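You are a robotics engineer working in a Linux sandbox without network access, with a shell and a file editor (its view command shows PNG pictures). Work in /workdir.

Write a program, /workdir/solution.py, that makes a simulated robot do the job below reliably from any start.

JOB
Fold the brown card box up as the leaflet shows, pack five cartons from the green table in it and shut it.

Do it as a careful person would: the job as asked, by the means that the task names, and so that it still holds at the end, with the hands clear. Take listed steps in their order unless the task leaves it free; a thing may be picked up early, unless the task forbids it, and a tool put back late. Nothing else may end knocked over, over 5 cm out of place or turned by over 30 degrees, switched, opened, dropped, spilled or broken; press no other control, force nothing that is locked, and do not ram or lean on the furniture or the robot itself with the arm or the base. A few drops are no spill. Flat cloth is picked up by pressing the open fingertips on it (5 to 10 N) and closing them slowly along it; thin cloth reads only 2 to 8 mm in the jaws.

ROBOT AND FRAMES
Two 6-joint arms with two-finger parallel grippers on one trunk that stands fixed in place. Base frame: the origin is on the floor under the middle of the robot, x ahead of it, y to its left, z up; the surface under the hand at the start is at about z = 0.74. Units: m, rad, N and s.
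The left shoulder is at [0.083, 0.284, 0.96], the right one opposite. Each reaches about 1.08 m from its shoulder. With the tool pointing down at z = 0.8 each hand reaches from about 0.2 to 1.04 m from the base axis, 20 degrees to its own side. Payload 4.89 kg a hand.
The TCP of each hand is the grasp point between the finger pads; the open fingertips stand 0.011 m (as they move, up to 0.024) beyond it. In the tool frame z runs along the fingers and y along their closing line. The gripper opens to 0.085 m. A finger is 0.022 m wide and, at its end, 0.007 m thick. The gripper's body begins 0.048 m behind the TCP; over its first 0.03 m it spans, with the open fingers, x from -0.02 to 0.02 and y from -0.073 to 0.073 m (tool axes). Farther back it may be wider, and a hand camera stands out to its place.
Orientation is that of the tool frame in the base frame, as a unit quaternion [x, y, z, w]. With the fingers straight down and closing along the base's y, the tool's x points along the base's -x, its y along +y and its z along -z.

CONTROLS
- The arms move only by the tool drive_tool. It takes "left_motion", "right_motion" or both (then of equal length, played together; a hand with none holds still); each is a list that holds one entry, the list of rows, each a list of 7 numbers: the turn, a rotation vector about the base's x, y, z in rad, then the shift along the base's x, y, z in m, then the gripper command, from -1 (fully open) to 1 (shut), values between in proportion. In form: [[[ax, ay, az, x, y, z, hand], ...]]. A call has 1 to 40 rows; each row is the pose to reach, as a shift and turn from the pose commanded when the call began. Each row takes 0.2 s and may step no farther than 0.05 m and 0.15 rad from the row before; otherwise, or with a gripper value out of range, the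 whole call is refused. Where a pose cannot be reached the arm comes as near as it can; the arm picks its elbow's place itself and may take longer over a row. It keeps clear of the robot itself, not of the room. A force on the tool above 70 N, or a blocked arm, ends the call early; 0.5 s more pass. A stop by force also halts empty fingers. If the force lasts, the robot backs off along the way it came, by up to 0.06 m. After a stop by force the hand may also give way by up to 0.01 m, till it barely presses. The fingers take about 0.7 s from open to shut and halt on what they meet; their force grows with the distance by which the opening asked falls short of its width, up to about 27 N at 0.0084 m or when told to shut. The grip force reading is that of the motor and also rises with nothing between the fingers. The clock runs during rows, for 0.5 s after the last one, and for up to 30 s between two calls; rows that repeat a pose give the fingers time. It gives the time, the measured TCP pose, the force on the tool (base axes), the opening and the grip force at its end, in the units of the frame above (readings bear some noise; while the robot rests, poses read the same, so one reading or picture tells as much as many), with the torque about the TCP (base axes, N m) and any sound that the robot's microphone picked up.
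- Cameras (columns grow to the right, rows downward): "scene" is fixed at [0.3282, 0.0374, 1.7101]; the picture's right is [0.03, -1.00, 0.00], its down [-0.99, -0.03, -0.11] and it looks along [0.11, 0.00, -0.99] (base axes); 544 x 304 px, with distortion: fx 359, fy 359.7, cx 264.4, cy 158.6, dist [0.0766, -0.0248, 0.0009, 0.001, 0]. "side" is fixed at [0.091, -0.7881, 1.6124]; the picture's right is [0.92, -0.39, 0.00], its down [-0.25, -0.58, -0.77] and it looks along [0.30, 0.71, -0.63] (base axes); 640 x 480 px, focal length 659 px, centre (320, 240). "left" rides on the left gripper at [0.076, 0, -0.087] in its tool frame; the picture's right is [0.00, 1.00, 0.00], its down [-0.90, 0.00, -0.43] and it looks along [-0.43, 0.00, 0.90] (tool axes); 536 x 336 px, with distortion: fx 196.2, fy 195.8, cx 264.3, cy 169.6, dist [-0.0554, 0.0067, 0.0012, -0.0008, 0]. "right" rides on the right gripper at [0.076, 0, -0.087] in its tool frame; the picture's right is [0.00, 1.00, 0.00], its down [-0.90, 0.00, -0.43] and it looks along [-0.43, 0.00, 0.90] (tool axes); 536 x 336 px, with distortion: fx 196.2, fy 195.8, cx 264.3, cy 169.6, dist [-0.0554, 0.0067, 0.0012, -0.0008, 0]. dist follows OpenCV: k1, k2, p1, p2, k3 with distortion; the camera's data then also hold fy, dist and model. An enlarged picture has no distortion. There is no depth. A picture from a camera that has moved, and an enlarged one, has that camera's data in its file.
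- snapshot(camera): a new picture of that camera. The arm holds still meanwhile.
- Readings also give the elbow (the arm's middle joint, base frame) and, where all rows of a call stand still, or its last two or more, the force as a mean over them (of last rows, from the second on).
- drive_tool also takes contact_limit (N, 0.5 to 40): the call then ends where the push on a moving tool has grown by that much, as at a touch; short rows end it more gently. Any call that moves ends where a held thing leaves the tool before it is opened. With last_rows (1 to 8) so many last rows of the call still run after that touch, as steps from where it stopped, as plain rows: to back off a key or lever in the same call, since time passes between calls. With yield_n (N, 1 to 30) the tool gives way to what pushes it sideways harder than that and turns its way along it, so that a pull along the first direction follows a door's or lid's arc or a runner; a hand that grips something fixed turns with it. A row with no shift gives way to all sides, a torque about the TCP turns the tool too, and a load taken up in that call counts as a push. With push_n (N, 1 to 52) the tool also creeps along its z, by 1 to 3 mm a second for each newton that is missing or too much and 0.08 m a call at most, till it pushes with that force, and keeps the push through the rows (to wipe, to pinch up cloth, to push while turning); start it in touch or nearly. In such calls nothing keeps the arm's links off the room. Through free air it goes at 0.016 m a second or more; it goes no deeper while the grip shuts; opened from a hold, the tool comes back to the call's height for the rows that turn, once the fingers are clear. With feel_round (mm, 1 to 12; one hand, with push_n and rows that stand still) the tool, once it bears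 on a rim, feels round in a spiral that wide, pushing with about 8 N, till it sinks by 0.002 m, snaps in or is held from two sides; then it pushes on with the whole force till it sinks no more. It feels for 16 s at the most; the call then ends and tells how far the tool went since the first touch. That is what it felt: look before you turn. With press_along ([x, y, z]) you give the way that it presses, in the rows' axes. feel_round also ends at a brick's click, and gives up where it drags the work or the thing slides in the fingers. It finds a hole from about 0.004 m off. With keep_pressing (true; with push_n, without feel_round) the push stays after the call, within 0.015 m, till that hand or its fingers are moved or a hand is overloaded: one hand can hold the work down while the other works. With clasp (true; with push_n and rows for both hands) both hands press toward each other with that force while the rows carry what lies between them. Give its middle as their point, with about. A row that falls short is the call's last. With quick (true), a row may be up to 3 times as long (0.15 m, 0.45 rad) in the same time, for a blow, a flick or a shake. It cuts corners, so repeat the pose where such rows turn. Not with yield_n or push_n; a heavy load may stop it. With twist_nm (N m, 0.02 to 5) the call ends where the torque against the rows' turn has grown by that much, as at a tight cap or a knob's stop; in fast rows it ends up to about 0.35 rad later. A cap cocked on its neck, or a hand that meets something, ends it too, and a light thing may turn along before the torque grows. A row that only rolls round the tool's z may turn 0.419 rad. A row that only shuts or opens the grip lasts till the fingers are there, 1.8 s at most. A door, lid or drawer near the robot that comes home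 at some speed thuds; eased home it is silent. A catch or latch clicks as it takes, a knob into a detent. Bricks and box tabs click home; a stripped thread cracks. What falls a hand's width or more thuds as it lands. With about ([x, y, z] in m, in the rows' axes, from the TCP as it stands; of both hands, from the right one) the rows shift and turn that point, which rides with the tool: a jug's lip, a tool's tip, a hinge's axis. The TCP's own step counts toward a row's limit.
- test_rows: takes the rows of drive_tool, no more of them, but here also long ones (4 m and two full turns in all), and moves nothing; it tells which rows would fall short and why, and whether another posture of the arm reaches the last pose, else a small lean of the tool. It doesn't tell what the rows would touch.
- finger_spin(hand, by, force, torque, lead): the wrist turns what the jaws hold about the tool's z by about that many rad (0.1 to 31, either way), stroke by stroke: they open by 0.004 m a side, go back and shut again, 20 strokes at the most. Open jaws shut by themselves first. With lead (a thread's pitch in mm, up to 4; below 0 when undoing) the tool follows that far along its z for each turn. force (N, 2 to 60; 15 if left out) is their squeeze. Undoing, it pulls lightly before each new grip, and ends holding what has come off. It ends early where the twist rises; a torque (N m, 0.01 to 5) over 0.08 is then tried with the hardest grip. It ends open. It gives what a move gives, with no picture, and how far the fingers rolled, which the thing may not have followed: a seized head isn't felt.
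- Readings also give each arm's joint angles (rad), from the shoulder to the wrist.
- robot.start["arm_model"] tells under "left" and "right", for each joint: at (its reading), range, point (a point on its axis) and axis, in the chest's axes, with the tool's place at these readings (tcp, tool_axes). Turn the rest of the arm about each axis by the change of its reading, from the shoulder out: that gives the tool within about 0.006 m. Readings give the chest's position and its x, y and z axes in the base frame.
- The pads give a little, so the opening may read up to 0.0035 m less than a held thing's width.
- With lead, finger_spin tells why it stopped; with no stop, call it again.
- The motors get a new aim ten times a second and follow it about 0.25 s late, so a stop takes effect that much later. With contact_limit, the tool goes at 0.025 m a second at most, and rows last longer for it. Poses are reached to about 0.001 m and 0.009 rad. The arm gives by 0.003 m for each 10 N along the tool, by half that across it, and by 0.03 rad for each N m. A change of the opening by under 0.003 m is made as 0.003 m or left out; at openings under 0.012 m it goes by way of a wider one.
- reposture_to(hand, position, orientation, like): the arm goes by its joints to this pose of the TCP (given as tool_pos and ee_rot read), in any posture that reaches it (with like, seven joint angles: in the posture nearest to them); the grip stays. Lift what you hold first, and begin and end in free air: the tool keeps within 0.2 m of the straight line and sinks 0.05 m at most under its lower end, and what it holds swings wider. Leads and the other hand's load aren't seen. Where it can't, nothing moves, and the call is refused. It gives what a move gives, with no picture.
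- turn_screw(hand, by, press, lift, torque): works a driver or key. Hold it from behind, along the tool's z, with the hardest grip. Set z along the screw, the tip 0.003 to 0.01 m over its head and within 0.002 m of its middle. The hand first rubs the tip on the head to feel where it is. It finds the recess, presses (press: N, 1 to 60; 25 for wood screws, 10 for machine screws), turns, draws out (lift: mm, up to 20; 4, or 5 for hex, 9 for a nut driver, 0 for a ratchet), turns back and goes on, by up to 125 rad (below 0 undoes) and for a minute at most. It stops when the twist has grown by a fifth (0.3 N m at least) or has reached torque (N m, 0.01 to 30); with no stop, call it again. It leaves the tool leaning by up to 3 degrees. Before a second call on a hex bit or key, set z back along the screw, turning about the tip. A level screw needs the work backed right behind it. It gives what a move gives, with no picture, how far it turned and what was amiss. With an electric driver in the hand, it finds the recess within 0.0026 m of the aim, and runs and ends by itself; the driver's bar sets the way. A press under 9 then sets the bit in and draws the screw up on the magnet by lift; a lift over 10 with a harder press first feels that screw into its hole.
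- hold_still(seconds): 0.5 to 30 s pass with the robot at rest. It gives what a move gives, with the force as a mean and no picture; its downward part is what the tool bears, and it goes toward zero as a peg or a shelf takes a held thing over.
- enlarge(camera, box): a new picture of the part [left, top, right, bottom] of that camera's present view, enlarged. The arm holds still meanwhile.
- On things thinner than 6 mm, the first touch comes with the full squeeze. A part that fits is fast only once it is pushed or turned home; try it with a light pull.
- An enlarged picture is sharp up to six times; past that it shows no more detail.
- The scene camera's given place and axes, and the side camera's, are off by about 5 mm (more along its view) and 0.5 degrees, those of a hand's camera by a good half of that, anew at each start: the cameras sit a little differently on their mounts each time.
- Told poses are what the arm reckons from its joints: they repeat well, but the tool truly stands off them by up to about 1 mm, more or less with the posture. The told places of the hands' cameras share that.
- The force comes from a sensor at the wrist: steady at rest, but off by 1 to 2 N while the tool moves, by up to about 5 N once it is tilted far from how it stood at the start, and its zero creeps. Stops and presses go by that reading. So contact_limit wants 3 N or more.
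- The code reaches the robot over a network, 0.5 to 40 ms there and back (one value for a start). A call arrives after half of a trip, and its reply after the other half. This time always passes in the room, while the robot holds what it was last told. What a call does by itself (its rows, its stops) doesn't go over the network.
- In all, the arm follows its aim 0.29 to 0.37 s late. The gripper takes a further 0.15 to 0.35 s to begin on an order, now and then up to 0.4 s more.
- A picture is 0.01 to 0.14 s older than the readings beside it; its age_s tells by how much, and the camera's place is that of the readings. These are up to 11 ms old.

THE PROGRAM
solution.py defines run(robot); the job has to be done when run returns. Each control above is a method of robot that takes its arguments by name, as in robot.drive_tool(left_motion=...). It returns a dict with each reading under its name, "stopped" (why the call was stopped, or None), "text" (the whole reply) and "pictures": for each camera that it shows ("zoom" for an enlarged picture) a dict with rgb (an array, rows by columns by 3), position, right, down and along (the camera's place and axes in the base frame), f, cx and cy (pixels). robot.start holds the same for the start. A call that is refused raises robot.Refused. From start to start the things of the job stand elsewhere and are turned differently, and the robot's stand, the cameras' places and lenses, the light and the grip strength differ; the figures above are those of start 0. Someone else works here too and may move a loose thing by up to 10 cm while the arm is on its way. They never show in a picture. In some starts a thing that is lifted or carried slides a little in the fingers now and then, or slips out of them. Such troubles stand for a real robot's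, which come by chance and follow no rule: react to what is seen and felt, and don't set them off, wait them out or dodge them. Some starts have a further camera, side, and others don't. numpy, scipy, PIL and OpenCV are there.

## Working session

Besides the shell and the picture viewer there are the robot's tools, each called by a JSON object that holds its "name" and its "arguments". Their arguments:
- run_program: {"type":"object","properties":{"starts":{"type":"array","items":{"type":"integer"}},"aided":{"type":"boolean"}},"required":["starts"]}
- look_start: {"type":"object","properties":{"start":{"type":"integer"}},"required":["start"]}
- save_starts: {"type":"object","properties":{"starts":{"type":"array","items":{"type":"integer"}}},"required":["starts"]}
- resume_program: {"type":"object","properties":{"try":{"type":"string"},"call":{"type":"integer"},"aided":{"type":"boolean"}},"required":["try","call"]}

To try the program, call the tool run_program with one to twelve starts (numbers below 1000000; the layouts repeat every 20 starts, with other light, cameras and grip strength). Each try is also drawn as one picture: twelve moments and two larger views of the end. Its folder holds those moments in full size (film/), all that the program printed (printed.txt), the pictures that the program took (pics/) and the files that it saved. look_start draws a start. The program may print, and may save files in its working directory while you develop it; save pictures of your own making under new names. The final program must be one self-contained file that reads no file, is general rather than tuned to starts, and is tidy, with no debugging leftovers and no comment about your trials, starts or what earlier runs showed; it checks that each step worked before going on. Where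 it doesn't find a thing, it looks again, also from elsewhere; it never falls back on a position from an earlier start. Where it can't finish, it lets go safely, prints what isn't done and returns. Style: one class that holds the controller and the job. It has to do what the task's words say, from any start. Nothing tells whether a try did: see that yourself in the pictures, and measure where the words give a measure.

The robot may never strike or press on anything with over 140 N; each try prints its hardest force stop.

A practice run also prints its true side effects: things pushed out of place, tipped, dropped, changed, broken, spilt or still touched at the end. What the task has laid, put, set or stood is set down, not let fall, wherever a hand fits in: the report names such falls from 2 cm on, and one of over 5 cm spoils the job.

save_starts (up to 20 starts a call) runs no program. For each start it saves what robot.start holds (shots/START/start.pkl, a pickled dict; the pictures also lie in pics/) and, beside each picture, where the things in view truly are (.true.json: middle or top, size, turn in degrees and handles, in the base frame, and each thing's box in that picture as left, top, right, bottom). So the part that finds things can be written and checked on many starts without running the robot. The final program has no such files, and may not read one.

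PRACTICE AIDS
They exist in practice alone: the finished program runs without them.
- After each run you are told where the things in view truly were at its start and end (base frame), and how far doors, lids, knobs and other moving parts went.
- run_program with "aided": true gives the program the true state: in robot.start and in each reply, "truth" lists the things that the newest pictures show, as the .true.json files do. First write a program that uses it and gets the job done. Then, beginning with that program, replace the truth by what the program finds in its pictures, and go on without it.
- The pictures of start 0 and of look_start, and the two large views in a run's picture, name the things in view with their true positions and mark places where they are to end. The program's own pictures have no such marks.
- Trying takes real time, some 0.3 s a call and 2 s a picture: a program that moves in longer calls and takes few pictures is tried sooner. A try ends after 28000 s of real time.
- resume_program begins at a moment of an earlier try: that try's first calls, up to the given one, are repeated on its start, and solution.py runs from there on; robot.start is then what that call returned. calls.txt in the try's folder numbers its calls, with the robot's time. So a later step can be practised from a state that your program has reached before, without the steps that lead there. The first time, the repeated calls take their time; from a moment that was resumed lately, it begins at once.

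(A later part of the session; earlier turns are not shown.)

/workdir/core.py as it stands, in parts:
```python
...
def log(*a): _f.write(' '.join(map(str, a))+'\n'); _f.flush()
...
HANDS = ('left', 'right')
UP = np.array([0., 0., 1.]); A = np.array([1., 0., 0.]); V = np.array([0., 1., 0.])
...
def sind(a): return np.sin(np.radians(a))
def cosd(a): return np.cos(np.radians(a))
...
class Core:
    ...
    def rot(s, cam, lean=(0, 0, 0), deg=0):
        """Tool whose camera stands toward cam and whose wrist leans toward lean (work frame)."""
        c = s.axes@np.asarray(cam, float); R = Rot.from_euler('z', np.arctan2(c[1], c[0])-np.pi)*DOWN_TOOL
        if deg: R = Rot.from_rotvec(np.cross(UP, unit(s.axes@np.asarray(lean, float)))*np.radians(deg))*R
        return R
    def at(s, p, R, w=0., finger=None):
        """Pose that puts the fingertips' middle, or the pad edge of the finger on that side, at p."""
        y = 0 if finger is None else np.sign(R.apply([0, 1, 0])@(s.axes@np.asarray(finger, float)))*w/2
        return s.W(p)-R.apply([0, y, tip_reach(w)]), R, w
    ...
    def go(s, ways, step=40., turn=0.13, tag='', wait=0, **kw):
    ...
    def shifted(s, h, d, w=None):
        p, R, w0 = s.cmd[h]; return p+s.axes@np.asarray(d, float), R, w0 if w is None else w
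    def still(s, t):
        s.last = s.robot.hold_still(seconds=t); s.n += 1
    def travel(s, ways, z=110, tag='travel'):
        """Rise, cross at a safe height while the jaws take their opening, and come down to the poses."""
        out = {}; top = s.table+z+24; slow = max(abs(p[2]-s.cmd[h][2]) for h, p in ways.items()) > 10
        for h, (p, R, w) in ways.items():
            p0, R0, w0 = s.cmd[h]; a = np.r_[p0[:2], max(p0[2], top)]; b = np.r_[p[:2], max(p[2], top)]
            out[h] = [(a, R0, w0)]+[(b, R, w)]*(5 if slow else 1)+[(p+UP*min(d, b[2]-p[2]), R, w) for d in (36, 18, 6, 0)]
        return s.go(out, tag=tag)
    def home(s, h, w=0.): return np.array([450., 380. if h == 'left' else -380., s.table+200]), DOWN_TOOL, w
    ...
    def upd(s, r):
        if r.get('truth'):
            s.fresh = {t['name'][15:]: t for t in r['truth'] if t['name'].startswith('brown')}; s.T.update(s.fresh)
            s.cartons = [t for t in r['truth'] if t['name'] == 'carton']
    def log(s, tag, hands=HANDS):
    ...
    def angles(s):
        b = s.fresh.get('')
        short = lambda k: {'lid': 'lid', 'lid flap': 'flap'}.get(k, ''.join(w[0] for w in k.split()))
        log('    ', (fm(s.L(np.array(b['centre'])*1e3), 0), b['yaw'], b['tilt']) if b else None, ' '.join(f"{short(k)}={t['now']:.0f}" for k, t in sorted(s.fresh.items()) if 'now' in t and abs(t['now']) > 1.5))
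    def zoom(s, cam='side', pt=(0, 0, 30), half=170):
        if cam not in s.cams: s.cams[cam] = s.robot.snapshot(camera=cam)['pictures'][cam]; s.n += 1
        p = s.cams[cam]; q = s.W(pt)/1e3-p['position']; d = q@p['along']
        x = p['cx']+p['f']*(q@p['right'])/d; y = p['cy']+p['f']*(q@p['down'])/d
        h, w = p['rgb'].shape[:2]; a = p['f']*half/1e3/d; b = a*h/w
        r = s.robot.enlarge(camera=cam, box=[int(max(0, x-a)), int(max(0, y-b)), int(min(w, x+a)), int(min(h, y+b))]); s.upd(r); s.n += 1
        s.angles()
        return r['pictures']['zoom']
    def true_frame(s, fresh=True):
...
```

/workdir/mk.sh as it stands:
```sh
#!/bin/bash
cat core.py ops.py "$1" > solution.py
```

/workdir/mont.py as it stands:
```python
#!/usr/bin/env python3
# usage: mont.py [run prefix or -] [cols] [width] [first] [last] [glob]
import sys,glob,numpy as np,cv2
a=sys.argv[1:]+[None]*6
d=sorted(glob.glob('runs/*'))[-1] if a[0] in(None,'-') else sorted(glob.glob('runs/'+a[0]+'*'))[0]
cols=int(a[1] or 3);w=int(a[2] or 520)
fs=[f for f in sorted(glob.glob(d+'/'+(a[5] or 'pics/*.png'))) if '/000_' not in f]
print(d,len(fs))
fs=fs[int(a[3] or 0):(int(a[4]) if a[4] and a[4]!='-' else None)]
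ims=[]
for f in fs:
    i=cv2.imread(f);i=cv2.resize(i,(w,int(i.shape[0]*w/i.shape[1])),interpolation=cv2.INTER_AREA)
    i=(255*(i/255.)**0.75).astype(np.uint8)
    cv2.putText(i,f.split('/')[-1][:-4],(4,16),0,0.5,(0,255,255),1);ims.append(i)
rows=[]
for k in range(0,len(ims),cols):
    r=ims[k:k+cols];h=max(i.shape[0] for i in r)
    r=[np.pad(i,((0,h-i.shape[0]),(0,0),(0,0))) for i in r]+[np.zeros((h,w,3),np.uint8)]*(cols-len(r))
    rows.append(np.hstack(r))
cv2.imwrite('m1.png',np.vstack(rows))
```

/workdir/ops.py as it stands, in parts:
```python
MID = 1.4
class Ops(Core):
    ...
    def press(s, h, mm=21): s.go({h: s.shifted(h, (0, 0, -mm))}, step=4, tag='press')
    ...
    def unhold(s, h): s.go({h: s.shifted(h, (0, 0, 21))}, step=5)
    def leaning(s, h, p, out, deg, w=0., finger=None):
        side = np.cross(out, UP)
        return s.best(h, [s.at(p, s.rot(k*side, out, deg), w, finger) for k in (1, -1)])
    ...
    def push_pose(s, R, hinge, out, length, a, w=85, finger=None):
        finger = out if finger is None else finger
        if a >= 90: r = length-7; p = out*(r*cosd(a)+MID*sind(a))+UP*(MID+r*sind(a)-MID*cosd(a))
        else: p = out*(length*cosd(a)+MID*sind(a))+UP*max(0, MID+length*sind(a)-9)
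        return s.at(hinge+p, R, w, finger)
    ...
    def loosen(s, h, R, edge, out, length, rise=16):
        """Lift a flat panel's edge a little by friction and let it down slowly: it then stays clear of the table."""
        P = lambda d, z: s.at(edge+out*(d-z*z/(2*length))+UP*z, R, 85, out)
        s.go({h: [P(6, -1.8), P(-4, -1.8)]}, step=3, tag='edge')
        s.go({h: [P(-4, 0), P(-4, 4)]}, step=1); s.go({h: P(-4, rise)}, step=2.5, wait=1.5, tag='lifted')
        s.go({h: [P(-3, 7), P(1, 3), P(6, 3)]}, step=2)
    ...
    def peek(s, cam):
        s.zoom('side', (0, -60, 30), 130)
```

View /workdir/m1.png

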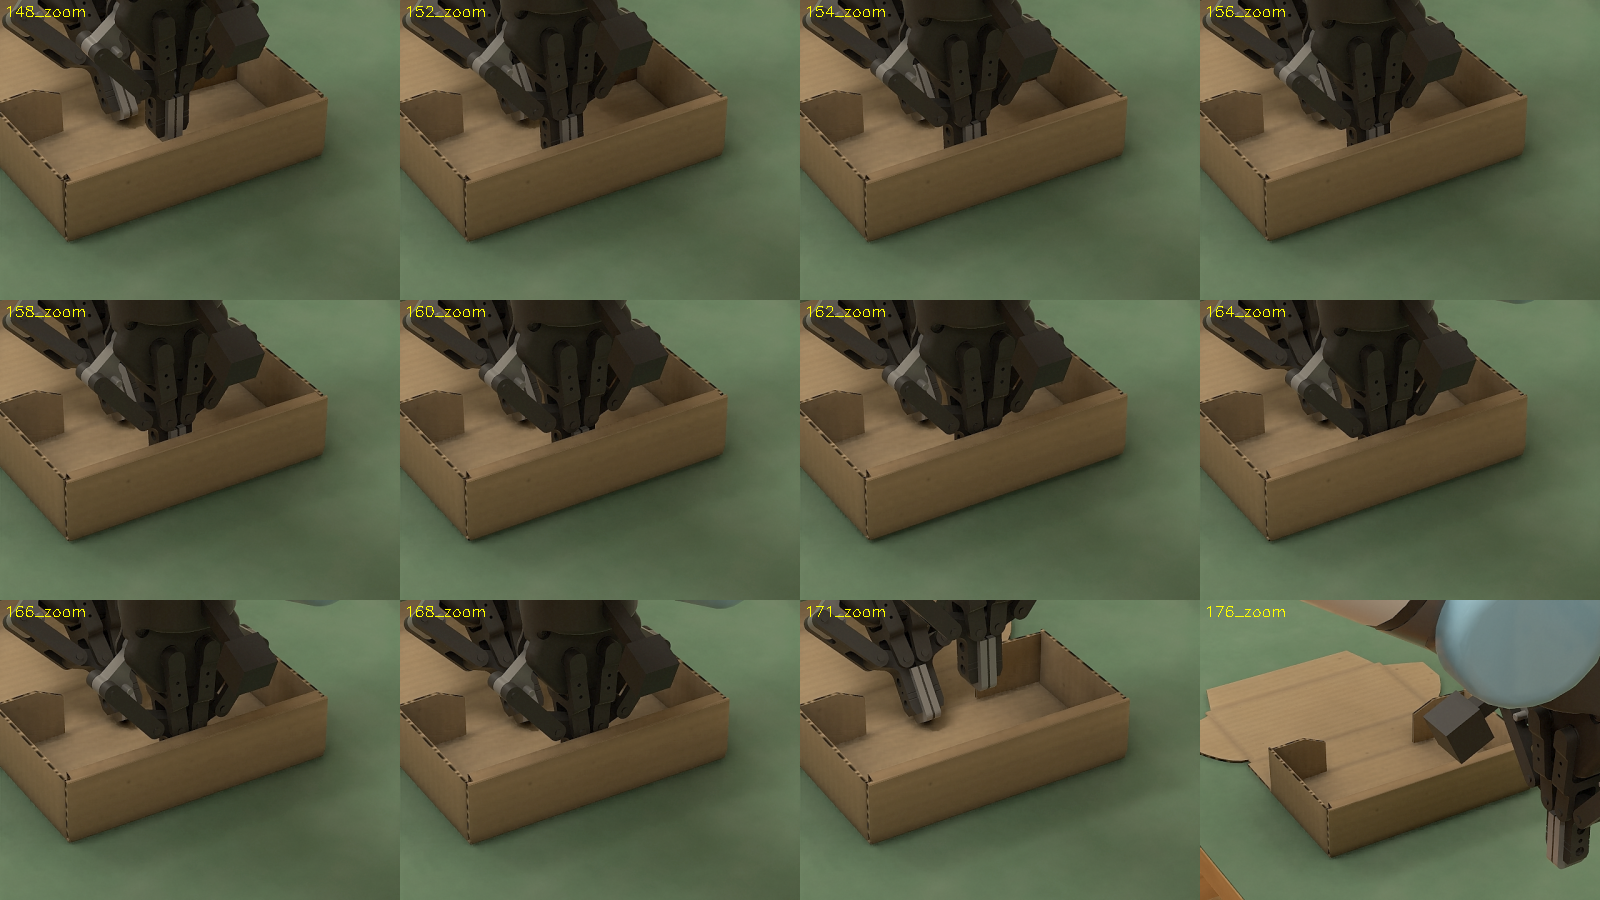

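```bash
cd /workdir
ls runs/026_start14; tail -12 runs/026_start14/calls.txt | cut -c1-200; grep -ril "click" runs/026_start14 | head
cat > e12.py <<'E'
def run(robot):
    s = Ops(robot); s.true_frame(); h, g = s.Fh, s.Lh
    log(robot.start['text']); log([k for k in robot.start])
    s.travel({g: s.at(20*V+70*UP, s.rot(V, V, 10), 85)})
    r = s.robot.enlarge(camera=g, box=[134, 120, 402, 288]); s.upd(r); s.angles()
    R = s.rot(-V, -V, 5)
    s.travel({g: s.home(g), h: s.at((0, -51, 56), R)})
    for z in (48, 44, 40, 36):
        s.go({h: s.at((0, -51, z), R)}, step=2, tag=f'top{z}'); s.peek(g); log(s.last['text'][-300:] if z == 36 else '')
    s.still(8); s.go({h: s.at((0, -51, 60), R)}, step=4); s.peek(g)
    s.still(8); s.peek(g)
    s.travel({h: s.home(h), g: s.at(20*V+70*UP, s.rot(V, V, 10), 85)})
    r = s.robot.enlarge(camera=g, box=[134, 120, 402, 288]); s.upd(r); s.angles()
    s.travel({h:s.home(h) for h in HANDS}); s.true_frame(); s.zoom()
E
./mk.sh e12.py; tail -1 runs/026_start14/calls.txt
```

```text
calls.txt
film
film.png
log.txt
pics
printed.txt
solution.py
128 298.4 s enlarge
129 299.5 s drive_tool
130 299.5 s enlarge
131 300.5 s drive_tool
132 300.6 s enlarge
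133 301.8 s drive_tool
134 303.6 s drive_tool
135 303.7 s enlarge
136 305.3 s drive_tool
137 311.0 s drive_tool
138 311.0 s snapshot
139 311.0 s enlarge
139 311.0 s enlarge
```

{"name": "resume_program", "arguments": {"try": "026_start14", "call": 139, "aided": true}}

```text
start 14: the program ran to its end; ended at 355 s after 23 calls; force stops 0; side effects: none; picture: runs/027_start14/film.png
truly, at the start (base frame, m): brown card box middle [0.545, -0.071, 0.741], turned -86.0 degrees; carton middle [0.485, 0.217, 0.751], turned -31.0 degrees; brown card box inside top [0.546, -0.071, 0.743], turned -86.0 degrees; carton middle [0.656, 0.24, 0.751], turned -30.0 degrees; carton middle [0.602, -0.372, 0.751], turned -33.0 degrees; carton middle [0.624, -0.258, 0.751], turned 27.0 degrees; carton middle [0.653, 0.136, 0.751], turned -16.0 degrees; brown card box left side middle [0.537, 0.047, 0.741], turned to 0.0 degrees (shut 90.0, open 0.0); brown card box left back ear middle [0.613, 0.052, 0.741], turned to 0.0 degrees (shut 90.0, open 0.0); brown card box left front ear middle [0.457, 0.042, 0.741], turned to -0.0 degrees (shut 90.0, open 0.0); brown card box left lid wing middle [0.689, 0.046, 0.741], turned to 0.0 degrees (shut 90.0, open 0.0); brown card box back wall middle [0.622, -0.066, 0.741], turned to -0.0 degrees (shut 90.0, open 0.0); brown card box front wall middle [0.467, -0.076, 0.741], turned to -0.0 degrees (shut 90.0, open 0.0); brown card box right back ear middle [0.629, -0.185, 0.741], turned to 0.0 degrees (shut 90.0, open 0.0); brown card box wall top middle [0.442, -0.078, 0.741], turned to -0.0 degrees (shut 90.0, open 0.0); brown card box right lid wing middle [0.703, -0.169, 0.741], turned to 0.0 degrees (shut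 90.0, open 0.0)
truly, at the end (base frame, m): brown card box middle [0.536, -0.04, 0.742], turned -1.0 degrees; carton middle [0.42, -0.481, 0.751], turned 0.0 degrees; brown card box inside top [0.536, -0.038, 0.743], turned -1.0 degrees; carton middle [0.42, 0.42, 0.751], turned 0.0 degrees; carton middle [0.54, 0.42, 0.751], turned 0.0 degrees; carton middle [0.66, 0.42, 0.751], turned 0.0 degrees; carton middle [0.602, -0.372, 0.751], turned -33.0 degrees; brown card box lid flap middle [0.539, 0.177, 0.741], turned to -0.0 degrees (shut 90.0, open 0.0); brown card box left lid wing middle [0.43, 0.113, 0.742], turned to 0.1 degrees (shut 90.0, open 0.0); brown card box wall top middle [0.535, -0.092, 0.787], turned to 85.2 degrees (shut 90.0, open 0.0); brown card box left front ear middle [0.467, -0.091, 0.764], turned to 89.6 degrees (shut 90.0, open 0.0); brown card box front wall middle [0.535, -0.095, 0.764], turned to 89.4 degrees (shut 90.0, open 0.0); brown card box lid middle [0.538, 0.109, 0.741], turned to 0.0 degrees (shut 90.0, open 0.0); brown card box inner wall middle [0.535, -0.088, 0.765], turned to 93.8 degrees (shut 90.0, open 0.0); brown card box right front ear middle [0.603, -0.093, 0.764], turned to 89.6 degrees (shut 90.0, open 0.0); brown card box left side middle [0.439, -0.039, 0.764], turned to 89.3 degrees (shut 90.0, open 0.0)
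truly, parts that move: brown card box left side turns from 90 (shut) to 0 (open) degrees: 0 at the start, 0 to 89.3 on the way, 89.3 at the end; brown card box left back ear turns from 90 (shut) to 0 (open) degrees: 0 at the start, 0 to 88.9 on the way, 88.8 at the end; brown card box left front ear turns from 90 (shut) to 0 (open) degrees: -0 at the start, -0 to 117.3 on the way, 89.6 at the end; brown card box left lid wing turns from 90 (shut) to 0 (open) degrees: 0 at the start, 0 to 0.1 on the way, 0.1 at the end; brown card box back wall turns from 90 (shut) to 0 (open) degrees: -0 at the start, -0.1 to 2.4 on the way, -0 at the end; brown card box front wall turns from 90 (shut) to 0 (open) degrees: -0 at the start, -0 to 94.7 on the way, 89.4 at the end; brown card box right back ear turns from 90 (shut) to 0 (open) degrees: 0 at the start, 0 to 88.1 on the way, 88 at the end; brown card box wall top turns from 90 (shut) to 0 (open) degrees: -0 at the start, -0 to 91.9 on the way, 85.2 at the end
```

```bash
cd /workdir; ./lg | cut -c1-400; ./mont.py - 3 536 0 - 'pics/*zoom.png'
```

```text
frame [535.8 -39.9] 89.24
3.78 times; it has an f, cx and cy of its own
['stopped', 'text', 'time_s', 'left_tool_pos', 'left_ee_rot', 'left_wrist_force', 'left_wrist_torque', 'left_gripper_width', 'left_grip_force', 'left_joint angles', 'left_elbow', 'right_tool_pos', 'right_ee_rot', 'right_wrist_force', 'right_wrist_torque', 'right_gripper_width', 'right_grip_force', 'right_joint angles', 'right_elbow', 'chest position', 'chest axes', '3.78 times; it has an f, cx and
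#2 t=316 travel |l [-0 20 71] F[0.6 -0.7 0.4] w85.1
     ('[0 -0 1]', -1.0, 0) fw=90 iw=104 lbe=89 lfe=90 ls=89 rbe=88 rs=89 wt=74
#3 t=321 travel |l [-91 419 177] F[0.7 0.1 0.0] w0.0 |r [-0 -51 56] F[0.5 -0.3 0.4] w0.0
#4 t=323 top48 |r [0 -51 49] e[0.2 -0.1 1.3] F[0.3 -0.5 2.8] w0.0
     ('[0 -0 1]', -1.0, 0) fw=90 iw=101 lbe=89 lfe=90 ls=89 rbe=88 rfe=90 rs=89 wt=78

#7 t=324 top44 |r [0 -51 49] e[0.4 0.3 4.6] F[-2.2 -0.6 11.8] w0.0 TXT heard: click, click
     ('[0 -0 1]', -1.0, 0) fw=90 iw=98 lbe=89 lfe=90 ls=89 rbe=88 rfe=90 rs=89 wt=81

#9 t=325 top40 |r [0 -51 48] e[0.4 0.1 8.3] F[-3.9 0.0 18.8] w0.0
     ('[0 -0 1]', -1.0, 0) fw=90 iw=97 lbe=89 lfe=90 ls=89 rbe=88 rfe=90 rs=89 wt=82

#11 t=326 top36 |r [0 -50 48] e[0.2 0.8 11.9] F[-3.2 0.5 27.6] w0.0
     ('[0 -0 2]', -1.0, 0) fw=90 iw=94 lbe=89 lfe=90 ls=89 rbe=88 rfe=90 rs=89 wt=85
ce: 20.4
right_joint angles: [0.333, 0.457, 0.0, 1.957, 2.447, 1.487, -1.218]
right_elbow: [0.235, -0.3521, 1.3411]
right joints allow a turn about the tool's z of: [4.189, -1.745]
chest position: [-0.0007, 0.0002, 0.9599]
chest axes: [[1.0, 0.0, 0.0006], [0.0, 1.0, -0.0001], [-0.0006, 0.0001, 1.0]]
#14 t=336  |r [-1 -51 60] F[1.3 -0.4 0.0] w0.0
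     ('[0 -0 2]', -1.0, 0) fw=89 iw=94 lbe=89 lfe=90 ls=89 rbe=88 rfe=90 rs=89 wt=85
     ('[0 -0 2]', -1.0, 0) fw=89 iw=94 lbe=89 lfe=90 ls=89 rbe=88 rfe=90 rs=89 wt=85
#18 t=350 travel |l [-0 20 70] F[0.8 0.1 0.3] w85.1 |r [-81 -341 176] F[0.3 -0.2 0.7] w0.0
     ('[0 -0 2]', -1.0, 0) fw=89 iw=94 lbe=89 lfe=90 ls=89 rbe=88 rs=89 wt=85
#19 t=355 travel |l [-91 419 176] F[1.0 -0.6 0.5] w0.0 |r [-81 -341 176] F[0.0 -0.1 0.3] w0.0
frame [535.8 -40.3] 89.24
     ('[0 0 2]', -1.0, 0) fw=89 iw=94 lfe=90 ls=89 rfe=90 wt=85
runs/027_start14 10
```

View /workdir/m1.png

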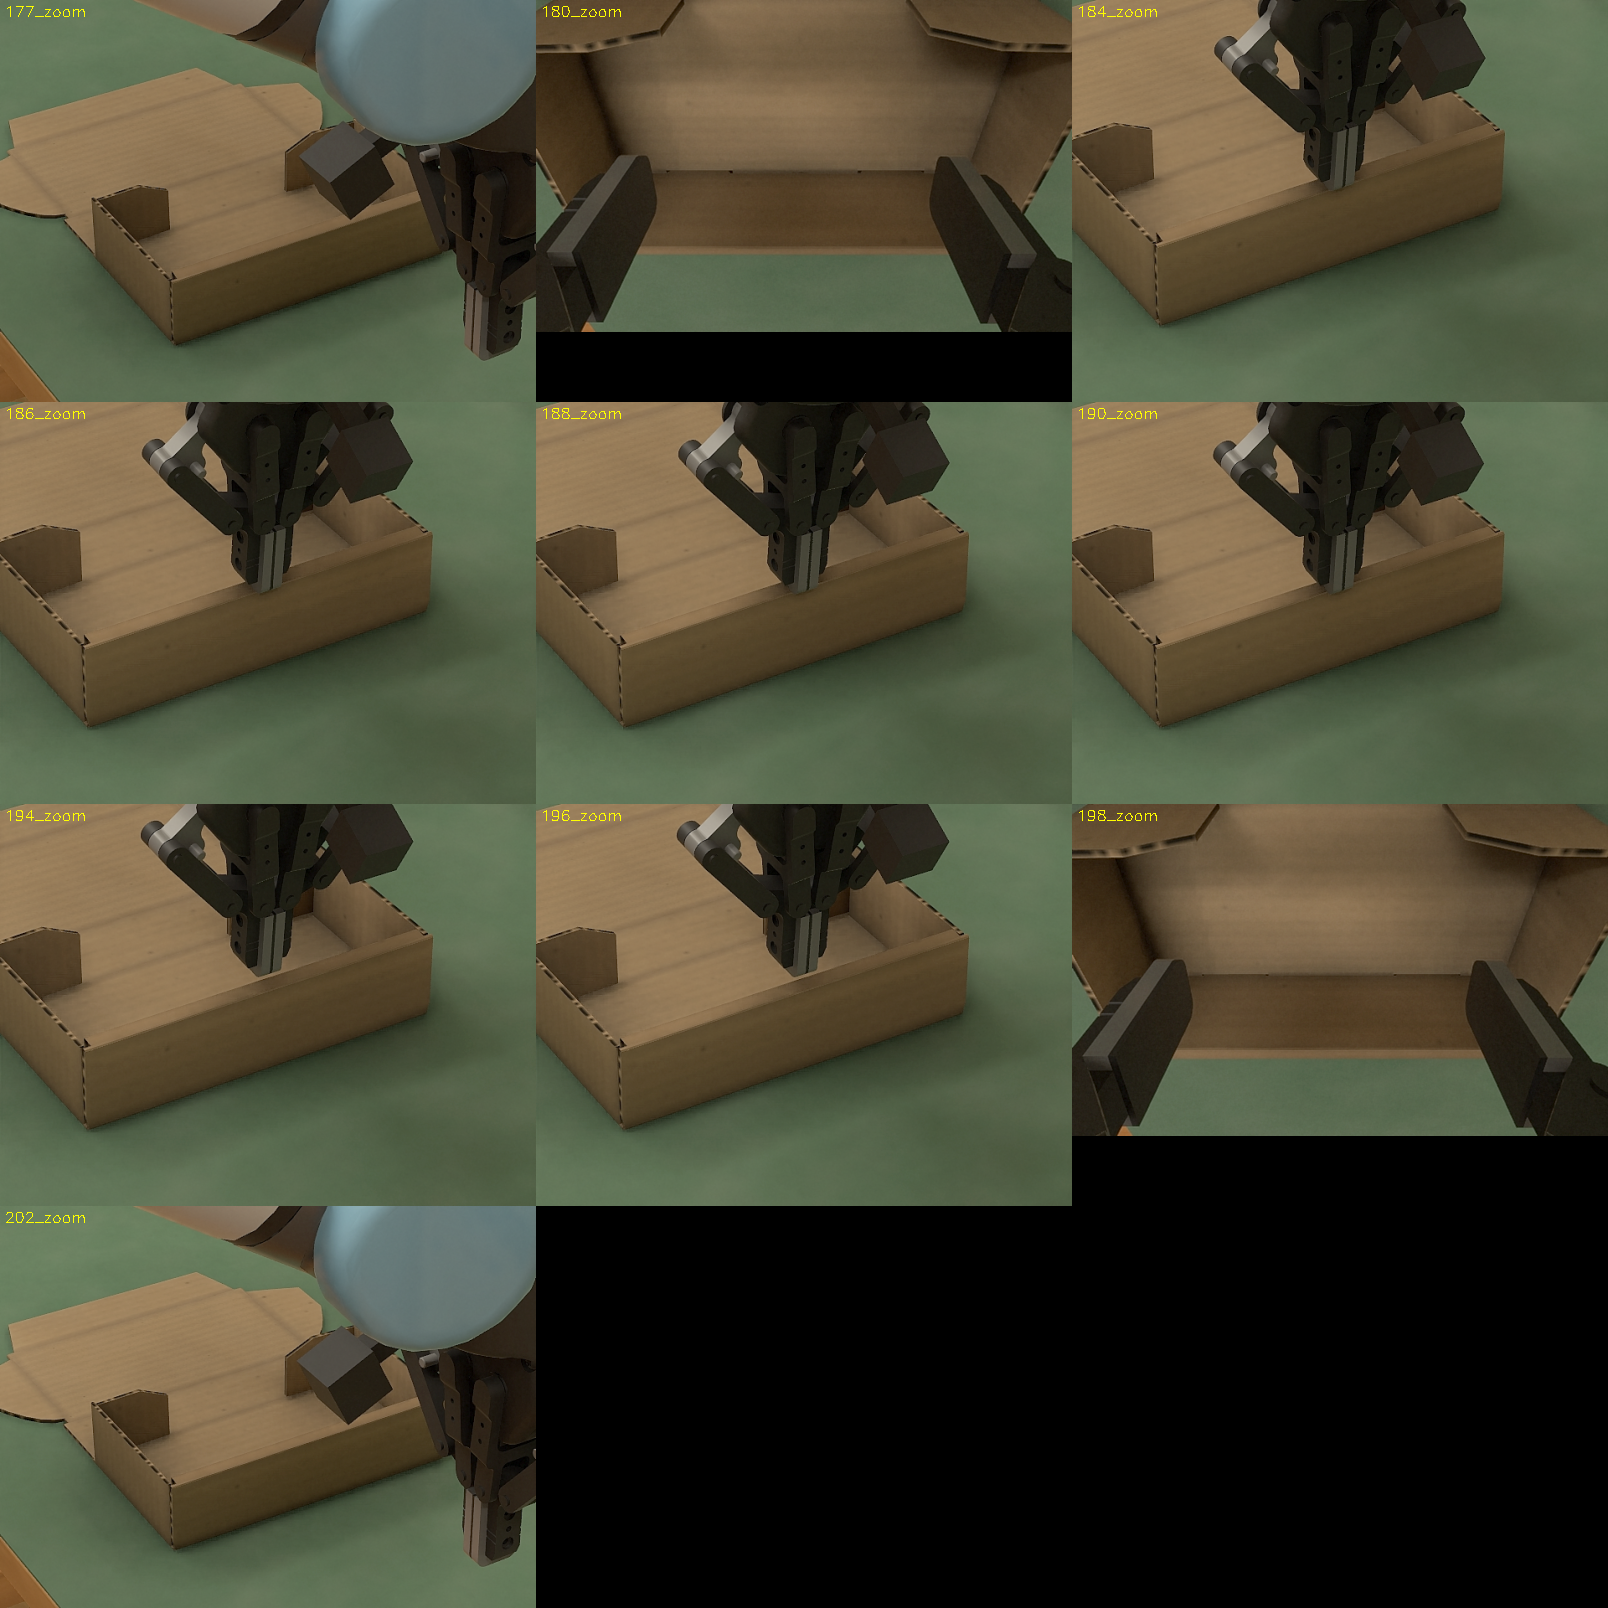

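```bash
cd /workdir
cat >> ops.py <<'E'
    # ---- lid
    def flip(s, h, hinge, out, length, holder, top, seconds):
        g = HANDS[h == 'left']
        beside = s.leaning(h, hinge+(length+7)*out+8*UP, out, 4, 85, out); R = beside[1]
        s.travel({g: holder, h: beside}); s.press(g)
        s.loosen(h, R, hinge+length*out, out, length, 0.35*length)
        P = lambda r, a, d: s.at(hinge+out*r*cosd(a)+UP*(MID+r*sind(a)-d), R, 85, out)
        s.go({h: [P(length+6, 0, 2), P(length-4, 0, 2)]}, step=3, tag='edge2')
        s.go({h: [P(length-4, a, 2+a/7) for a in np.linspace(0, 45, 14)]}, tag='lift2')
        s.go({h: [s.push_pose(R, hinge, out, length, a) for a in np.linspace(55, 105, 6)]}, tag='over'); s.peek(hinge)
        start = s.shut_pose(R, hinge, out, length, 30); start = (start[0]+s.axes@out*5, R, 0)
        s.go({h: [s.push_pose(R, hinge, out, length, a) for a in (90, 70, 50, 35)]+[s.shifted(h, out*(length+5)+UP*18)]})
        above = (start[0]+UP*(length/2+20), R, 0)
        s.go({h: [above]*7+[start]}, step=15)
        s.go({h: [s.shut_pose(R, hinge, out, length, a) for a in np.r_[np.linspace(40, top-24, 14), np.linspace(top-21, top, 8)]]}, tag='crease'); s.peek(hinge); s.still(seconds)
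        s.go({h: [s.shut_pose(R, hinge, out, length, a) for a in np.linspace(top, 0.4*top, 10)]}, tag='back'); s.peek(hinge)
        s.unhold(g)
    def shut_pose(s, R, hinge, out, length, a): return s.push_pose(R, hinge+6.5*out, out, length, a, 0)
    def wing(s, k, top=165):
        s.flip(s.Lh, np.array([92.2*k, 163, 0]), k*A, 36.8, s.at((-35*k, 112, 14), s.rot(-V, -V, 28)), top, 8)
    def flap(s):
        s.flip(s.Lh, 198.5*V, V, 37.5, s.at((0, 112, 14), s.rot(-V, -V, 28)), 118, 5)
    def lid_point(s, wall, bend, along, flap=0., down=0., off=MID):
        """A point on the outer face of the lid, or of the flap."""
        d = lambda a: V*cosd(a)+UP*sind(a); a = wall+bend
        return 54.5*V+MID*UP+45.1*d(wall)+along*d(a)+down*d(a+flap)+off*d(a+(flap if down else 0)-90)
    def rim_pose(s): return s.at((0, -45, 58), s.rot(-V, -V, 25))
    def ramp(s, h, p, lean=35, w=0., edge=7.):
        """Pose of the lid hand whose front finger has the outer edge of its end at p."""
        R = s.leaning(h, (0, 100, 60), V, lean)[1]
        return s.at(p+edge*(V*cosd(lean)-UP*sind(lean)), R, w, -V)
    def back_wall(s):
        h, g = s.Lh, s.Fh
        foot = lambda w: s.ramp(h, s.lid_point(w, min(0.6*w, 6+w/8), 98.9, 68, 9)+UP*min(2, w/3)-V*min(2, w))
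        s.travel({g: s.rim_pose(), h: s.ramp(h, np.array([0, 222, 10.]))}); s.press(g, 18)
        s.go({h: foot(0)}, step=3, tag='foot')
        for ws in ((0.5, 1, 2, 3, 4, 5, 7, 9, 11, 13, 15), range(18, 42, 3), range(42, 70, 3)):
            s.go({h: [foot(w) for w in ws]}, tag='raise'); s.peek(120*V+50*UP, 180)
        s.still(4); s.go({h: [foot(w) for w in range(60, 15, -6)]}); s.go({h: s.shifted(h, (0, 25, 0))}); s.peek(120*V+50*UP, 180)
    def shut(s):
        h, g = s.Lh, s.Fh; pk = lambda: s.peek(20*V+60*UP, 170)
        axis = V*sind(35)+UP*cosd(35)
        corner = lambda w, b: s.ramp(h, s.lid_point(w, b, 98.9)-12*axis)
        p, R, _ = corner(17, 5)
        s.travel({h: (p+s.axes@V*15, R, 0)}, z=170)
        s.go({h: [corner(w, 5+w/20) for w in range(17, 66, 4)]}, tag='ramp'); pk()
        on_lid = lambda w, b, along, opening: s.ramp(h, s.lid_point(w, b, along), 35, opening)
        s.go({h: [on_lid(*x) for x in np.linspace((68, 9, 86, 0), (91, 12, 66, 68), 12)]}, tag='upright'); pk()
        for b0, b1 in ((12, 35), (35, 47)):
            s.go({h: [on_lid(92, b, 67, 68) for b in np.linspace(b0, b1, 9)]}, tag=f'roll{b1}'); pk()
        s.unhold(g); s.go({g: s.shifted(g, (0, -45, 10))})
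        def straddle(opened):
            heel = np.array([0, 55.9, 36.]); toe = s.lid_point(90, 90-opened, 62)
            return s.ramp(h, toe, np.degrees(np.arctan2(toe[2]-heel[2], heel[1]-toe[1])), 68, 0)
        s.go({h: [on_lid(91, 54, 68, 68), straddle(30), straddle(28)]}, step=3, tag='straddle'); pk()
        R = s.rot(-V, -V, 15)
        guide = lambda opened, flap: s.at(s.lid_point(90, 90-opened, 98.9, flap, 23)-10*(V*cosd(15)+UP*sind(15)), R)
        s.go({g: [guide(36, 45), guide(28, 50)]}, step=15)
        for f0, f1 in ((50, 85), (85, 110)):
            s.go({g: [guide(28, f) for f in np.linspace(f0, f1, 8)]}, tag=f'flap{f1}'); pk()
        steps = np.linspace((28, 110), (17, 107), 10)
        s.go({g: [guide(*x) for x in steps], h: [straddle(x[0]) for x in steps]}, tag='tuck'); pk()
        s.go({g: [s.shifted(g, (0, -12, 2)), s.shifted(g, (0, -12, 40)), s.at((0, -30, 92), R)]}, step=15); pk()
        s.go({g: s.at((0, -30, 68), R)}, step=4, tag='take')
        s.go({h: s.shifted(h, (0, 30, 60))})
        for z in (58, 51, 47):
            s.go({g: s.at((0, -28, z), R)}, step=3, tag=f'shut{z}'); pk()
        s.still(5); s.go({g: s.shifted(g, (0, 0, 40))}, step=5); pk()
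    def peek(s, pt=None, half=130):
        s.zoom('side', (0, -60, 30) if pt is None or isinstance(pt, str) else pt, half)
E
cat > e13.py <<'E'
def run(robot):
    s = Ops(robot); s.true_frame()
    s.wing(1); s.wing(-1, 158); s.flap()
    s.travel({h:s.home(h) for h in HANDS}); s.true_frame(); s.zoom()
E
./mk.sh e13.py; tail -1 runs/027_start14/calls.txt
```

```text
162 355.4 s enlarge
```

{"name": "resume_program", "arguments": {"try": "027_start14", "call": 162, "aided": true}}

```text
start 14: the program ran to its end; ended at 501 s after 59 calls; force stops 0; side effects: none; picture: runs/028_start14/film.png
truly, at the start (base frame, m): brown card box middle [0.545, -0.071, 0.741], turned -86.0 degrees; carton middle [0.485, 0.217, 0.751], turned -31.0 degrees; brown card box inside top [0.546, -0.071, 0.743], turned -86.0 degrees; carton middle [0.656, 0.24, 0.751], turned -30.0 degrees; carton middle [0.602, -0.372, 0.751], turned -33.0 degrees; carton middle [0.624, -0.258, 0.751], turned 27.0 degrees; carton middle [0.653, 0.136, 0.751], turned -16.0 degrees; brown card box left side middle [0.537, 0.047, 0.741], turned to 0.0 degrees (shut 90.0, open 0.0); brown card box left back ear middle [0.613, 0.052, 0.741], turned to 0.0 degrees (shut 90.0, open 0.0); brown card box left front ear middle [0.457, 0.042, 0.741], turned to -0.0 degrees (shut 90.0, open 0.0); brown card box left lid wing middle [0.689, 0.046, 0.741], turned to 0.0 degrees (shut 90.0, open 0.0); brown card box back wall middle [0.622, -0.066, 0.741], turned to -0.0 degrees (shut 90.0, open 0.0); brown card box front wall middle [0.467, -0.076, 0.741], turned to -0.0 degrees (shut 90.0, open 0.0); brown card box right back ear middle [0.629, -0.185, 0.741], turned to 0.0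 degrees (shut 90.0, open 0.0); brown card box wall top middle [0.442, -0.078, 0.741], turned to -0.0 degrees (shut 90.0, open 0.0); brown card box right lid wing middle [0.703, -0.169, 0.741], turned to 0.0 degrees (shut 90.0, open 0.0)
truly, at the end (base frame, m): brown card box middle [0.537, -0.041, 0.742], turned -1.0 degrees; carton middle [0.42, -0.481, 0.751], turned 0.0 degrees; brown card box inside top [0.537, -0.039, 0.743], turned -1.0 degrees; carton middle [0.42, 0.42, 0.751], turned 0.0 degrees; carton middle [0.54, 0.42, 0.751], turned 0.0 degrees; carton middle [0.66, 0.42, 0.751], turned 0.0 degrees; carton middle [0.602, -0.372, 0.751], turned -33.0 degrees; brown card box lid flap middle [0.54, 0.165, 0.758], turned to 67.2 degrees (shut 90.0, open 0.0); brown card box left lid wing middle [0.447, 0.112, 0.758], turned to 88.1 degrees (shut 90.0, open 0.0); brown card box wall top middle [0.536, -0.093, 0.787], turned to 85.2 degrees (shut 90.0, open 0.0); brown card box front wall middle [0.536, -0.096, 0.764], turned to 89.4 degrees (shut 90.0, open 0.0); brown card box lid middle [0.539, 0.108, 0.741], turned to 0.1 degrees (shut 90.0, open 0.0); brown card box inner wall middle [0.536, -0.089, 0.765], turned to 93.8 degrees (shut 90.0, open 0.0); brown card box right lid wing middle [0.635, 0.109, 0.757], turned to 78.2 degrees (shut 90.0, open 0.0); brown card box left side middle [0.44, -0.039, 0.764], turned to 89.2 degrees (shut 90.0, open 0.0); brown card box back wall middle [0.538, 0.036, 0.742], turned to -0.1 degrees (shut 90.0, open 0.0)
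truly, parts that move: brown card box left side turns from 90 (shut) to 0 (open) degrees: 0 at the start, 0 to 89.3 on the way, 89.2 at the end; brown card box left back ear turns from 90 (shut) to 0 (open) degrees: 0 at the start, 0 to 88.8 on the way, 88.7 at the end; brown card box left front ear turns from 90 (shut) to 0 (open) degrees: -0 at the start, -0 to -0 on the way, -0 at the end; brown card box left lid wing turns from 90 (shut) to 0 (open) degrees: 0 at the start, 0 to 148.5 on the way, 88.1 at the end; brown card box back wall turns from 90 (shut) to 0 (open) degrees: -0 at the start, -0.2 to -0 on the way, -0.1 at the end; brown card box front wall turns from 90 (shut) to 0 (open) degrees: -0 at the start, -0 to 90.1 on the way, 89.4 at the end; brown card box right back ear turns from 90 (shut) to 0 (open) degrees: 0 at the start, 0 to 88 on the way, 87.9 at the end; brown card box wall top turns from 90 (shut) to 0 (open) degrees: -0 at the start, -0 to 85.2 on the way, 85.2 at the end
```

```bash
cd /workdir; ./lg | cut -c1-250; ./mont.py - 4 400 1 - 'pics/*zoom.png'
```

```text
frame [535.7 -40.3] 89.25
#2 t=361 travel |l [94 163 11] F[0.8 -0.6 0.8] w84.7 |r [-35 112 14] F[1.2 -1.2 0.2] w0.0
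#3 t=362 press |r [-35 112 7] e[-0.1 -0.5 14.4] F[-6.2 -5.1 33.3] w0.0
#4 t=365 edge |l [86 163 3] e[3.4 0.1 1.9] F[12.0 0.1 1.2] w85.5 |r F[-6 -5 34]
#5 t=367  |l [85 163 9] e[2.9 0.2 1.7] F[10.5 -0.2 -0.1] w85.1 |r F[-6 -5 33]
#6 t=370 lifted |l [83 163 18] e[2.3 0.2 1.5] F[10.0 0.0 0.5] w85.5 |r F[-7 -5 34]
#7 t=372  |l [91 162 7] F[0.7 -0.9 0.7] w84.7 |r F[-6 -5 33]
#8 t=374 edge2 |l [86 163 5] e[2.9 0.2 2.1] F[10.5 -0.4 1.0] w85.1 |r F[-6 -5 33]
#9 t=378 lift2 |l [77 163 24] e[3.9 0.2 4.8] F[11.8 0.6 5.0] w85.5 |r F[-6 -5 33]
#10 t=380 over |l [43 163 34] F[4.1 0.8 1.2] w85.1 |r F[-6 -5 33]
     ('[0 0 2]', -1.0, 0) iw=94 lbe=89 ls=89 rbe=88 rlw=104
#13 t=382  |l [85 162 52] F[1.0 -0.5 0.1] w84.7 |r F[-6 -5 33]
#14 t=385  |l [136 163 11] F[1.4 -0.5 1.2] w0.0 |r F[-6 -5 33]
#15 t=390 crease |l [70 163 11] F[1.6 0.1 3.7] w0.0 |r F[-6 -5 33]
     ('[0 0 2]', -1.0, 0) iw=94 lbe=89 ls=89 rbe=88 rlw=162
#18 t=402 back |l [116 163 30] e[0.6 -0.3 3.8] F[2.7 -1.2 7.5] w0.0 |r F[-5 -4 33]
     ('[0 0 2]', -1.0, 0) iw=94 lbe=89 ls=89 rbe=88 rlw=70
#20 t=403  |l F[3 -1 8] |r [-36 111 14] F[1.0 -0.8 0.0] w0.0
#21 t=408 travel |l [-93 163 11] F[1.1 -0.1 0.7] w84.7 |r [35 112 14] F[0.8 -1.2 0.0] w0.0
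#22 t=410 press |r [35 112 7] e[0.3 0.1 14.4] F[-6.9 -4.0 31.6] w0.0
#23 t=412 edge |l [-86 163 3] e[-2.9 0.1 1.5] F[-6.8 2.0 6.7] w85.5 |r F[-6 -4 31]
#24 t=414  |l [-85 163 6] e[-2.5 0.1 -1.0] F[-3.2 1.6 -1.1] w85.1 |r F[-6 -4 31]
#25 t=417 lifted |l [-83 163 15] e[-2.7 0.2 -0.7] F[-4.7 -0.3 -1.8] w85.1 |r F[-4 -3 31]
#26 t=420  |l [-93 163 6] F[1.2 -0.1 0.4] w84.7 |r F[-4 -3 31]
#27 t=422 edge2 |l [-84 163 3] e[-1.6 -0.0 0.8] F[-3.5 -0.8 2.7] w85.1 |r F[-4 -3 31]
#28 t=425 lift2 |l [-78 164 20] e[-4.5 0.6 0.6] F[-11.6 1.1 2.4] w85.5 |r F[1 -2 30]
#29 t=427 over |l [-44 163 35] F[-1.7 -0.1 1.7] w85.1 |r F[2 -2 30]
     ('[2 1 2]', -1.0, 0) iw=94 lbe=89 llw=95 rbe=88 rlw=78 rs=89
#31 t=429  |l [-86 163 52] F[0.9 0.0 -0.3] w84.7 |r F[1 -2 30]
#32 t=432  |l [-137 163 11] F[1.0 -0.2 0.5] w0.0 |r F[1 -2 30]
#33 t=437 crease |l [-72 163 15] e[-0.7 0.3 1.6] F[0.4 -0.6 3.6] w0.0 |r F[2 -2 30]
     ('[2 1 2]', -1.0, 0) iw=94 lbe=89 llw=148 rbe=88 rlw=78 rs=89
#36 t=448 back |l [-117 163 26] F[1.0 -0.2 -0.2] w0.0 |r F[1 -2 30]
     ('[2 1 2]', -1.0, 0) iw=94 lbe=89 llw=88 rbe=88 rlw=78 rs=89
#38 t=450  |r [34 112 14] F[0.9 -0.7 0.2] w0.0
#39 t=456 travel |l [-0 200 11] F[0.6 -0.5 0.4] w85.1 |r [0 112 13] F[1.8 -0.5 -0.3] w0.0
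#40 t=458 press |r [1 112 7] e[0.4 0.1 14.4] F[-3.8 -2.9 31.5] w0.0
#41 t=460 edge |l [-0 193 3] e[-0.4 3.5 1.5] F[-0.2 11.6 3.0] w85.5 |r F[-4 -3 31]
#42 t=462  |l [-0 193 8] e[-0.4 3.4 0.5] F[-0.1 12.2 -0.3] w85.5 |r F[-3 -3 31]
#43 t=465 lifted |l [-0 192 17] e[-0.4 4.5 0.5] F[-0.4 13.8 0.4] w85.5 |r F[-4 -4 32]
#44 t=468  |l [-0 199 7] F[0.5 -0.8 -0.1] w85.1 |r F[-3 -3 32]
#45 t=469 edge2 |l [0 193 3] e[0.1 3.3 0.6] F[0.2 12.0 0.0] w85.5 |r F[-3 -4 32]
#46 t=473 lift2 |l [-0 185 22] e[-0.1 5.2 1.9] F[-0.3 17.8 5.7] w85.5 |r F[-3 -8 31]
#47 t=475 over |l [0 157 33] e[0.1 7.4 -1.0] F[2.4 25.8 -3.7] w85.1 |r F[-5 -20 30]
     ('[1 -2 2]', -1.0, 0) lbe=89 llw=88 ls=89 flap=88 rbe=88 rlw=78 rs=89
#49 t=477  |l [1 192 52] F[0.8 -0.1 -0.2] w85.1 |r F[-3 -10 34]
#50 t=480  |l [0 243 12] F[0.9 -0.2 0.6] w0.0 |r F[-3 -10 34]
#51 t=485 crease |l [0 193 29] F[1.8 3.4 0.7] w0.0 |r F[-3 -10 34]
     ('[1 -2 2]', -1.0, 0) lbe=89 llw=88 ls=89 flap=115 rbe=88 rlw=78 rs=89
#54 t=494 back |l [0 231 20] F[1.2 -0.3 0.2] w0.0 |r F[-3 -9 34]
     ('[1 -2 2]', -1.0, 0) lbe=89 llw=88 ls=89 flap=67 rbe=88 rlw=78 rs=89
#56 t=495  |r [-0 112 14] F[1.3 -0.1 0.0] w0.0
#57 t=501 travel |l [-91 419 177] F[1.0 -0.4 -0.1] w0.0 |r [-81 -341 177] F[-0.1 -0.1 -0.3] w0.0
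frame [536.8 -40.7] 89.1
     ('[0 -0 2]', -1.0, 0) fw=89 iw=94 llw=88 ls=89 flap=67 rlw=78 wt=85
runs/028_start14 11
```

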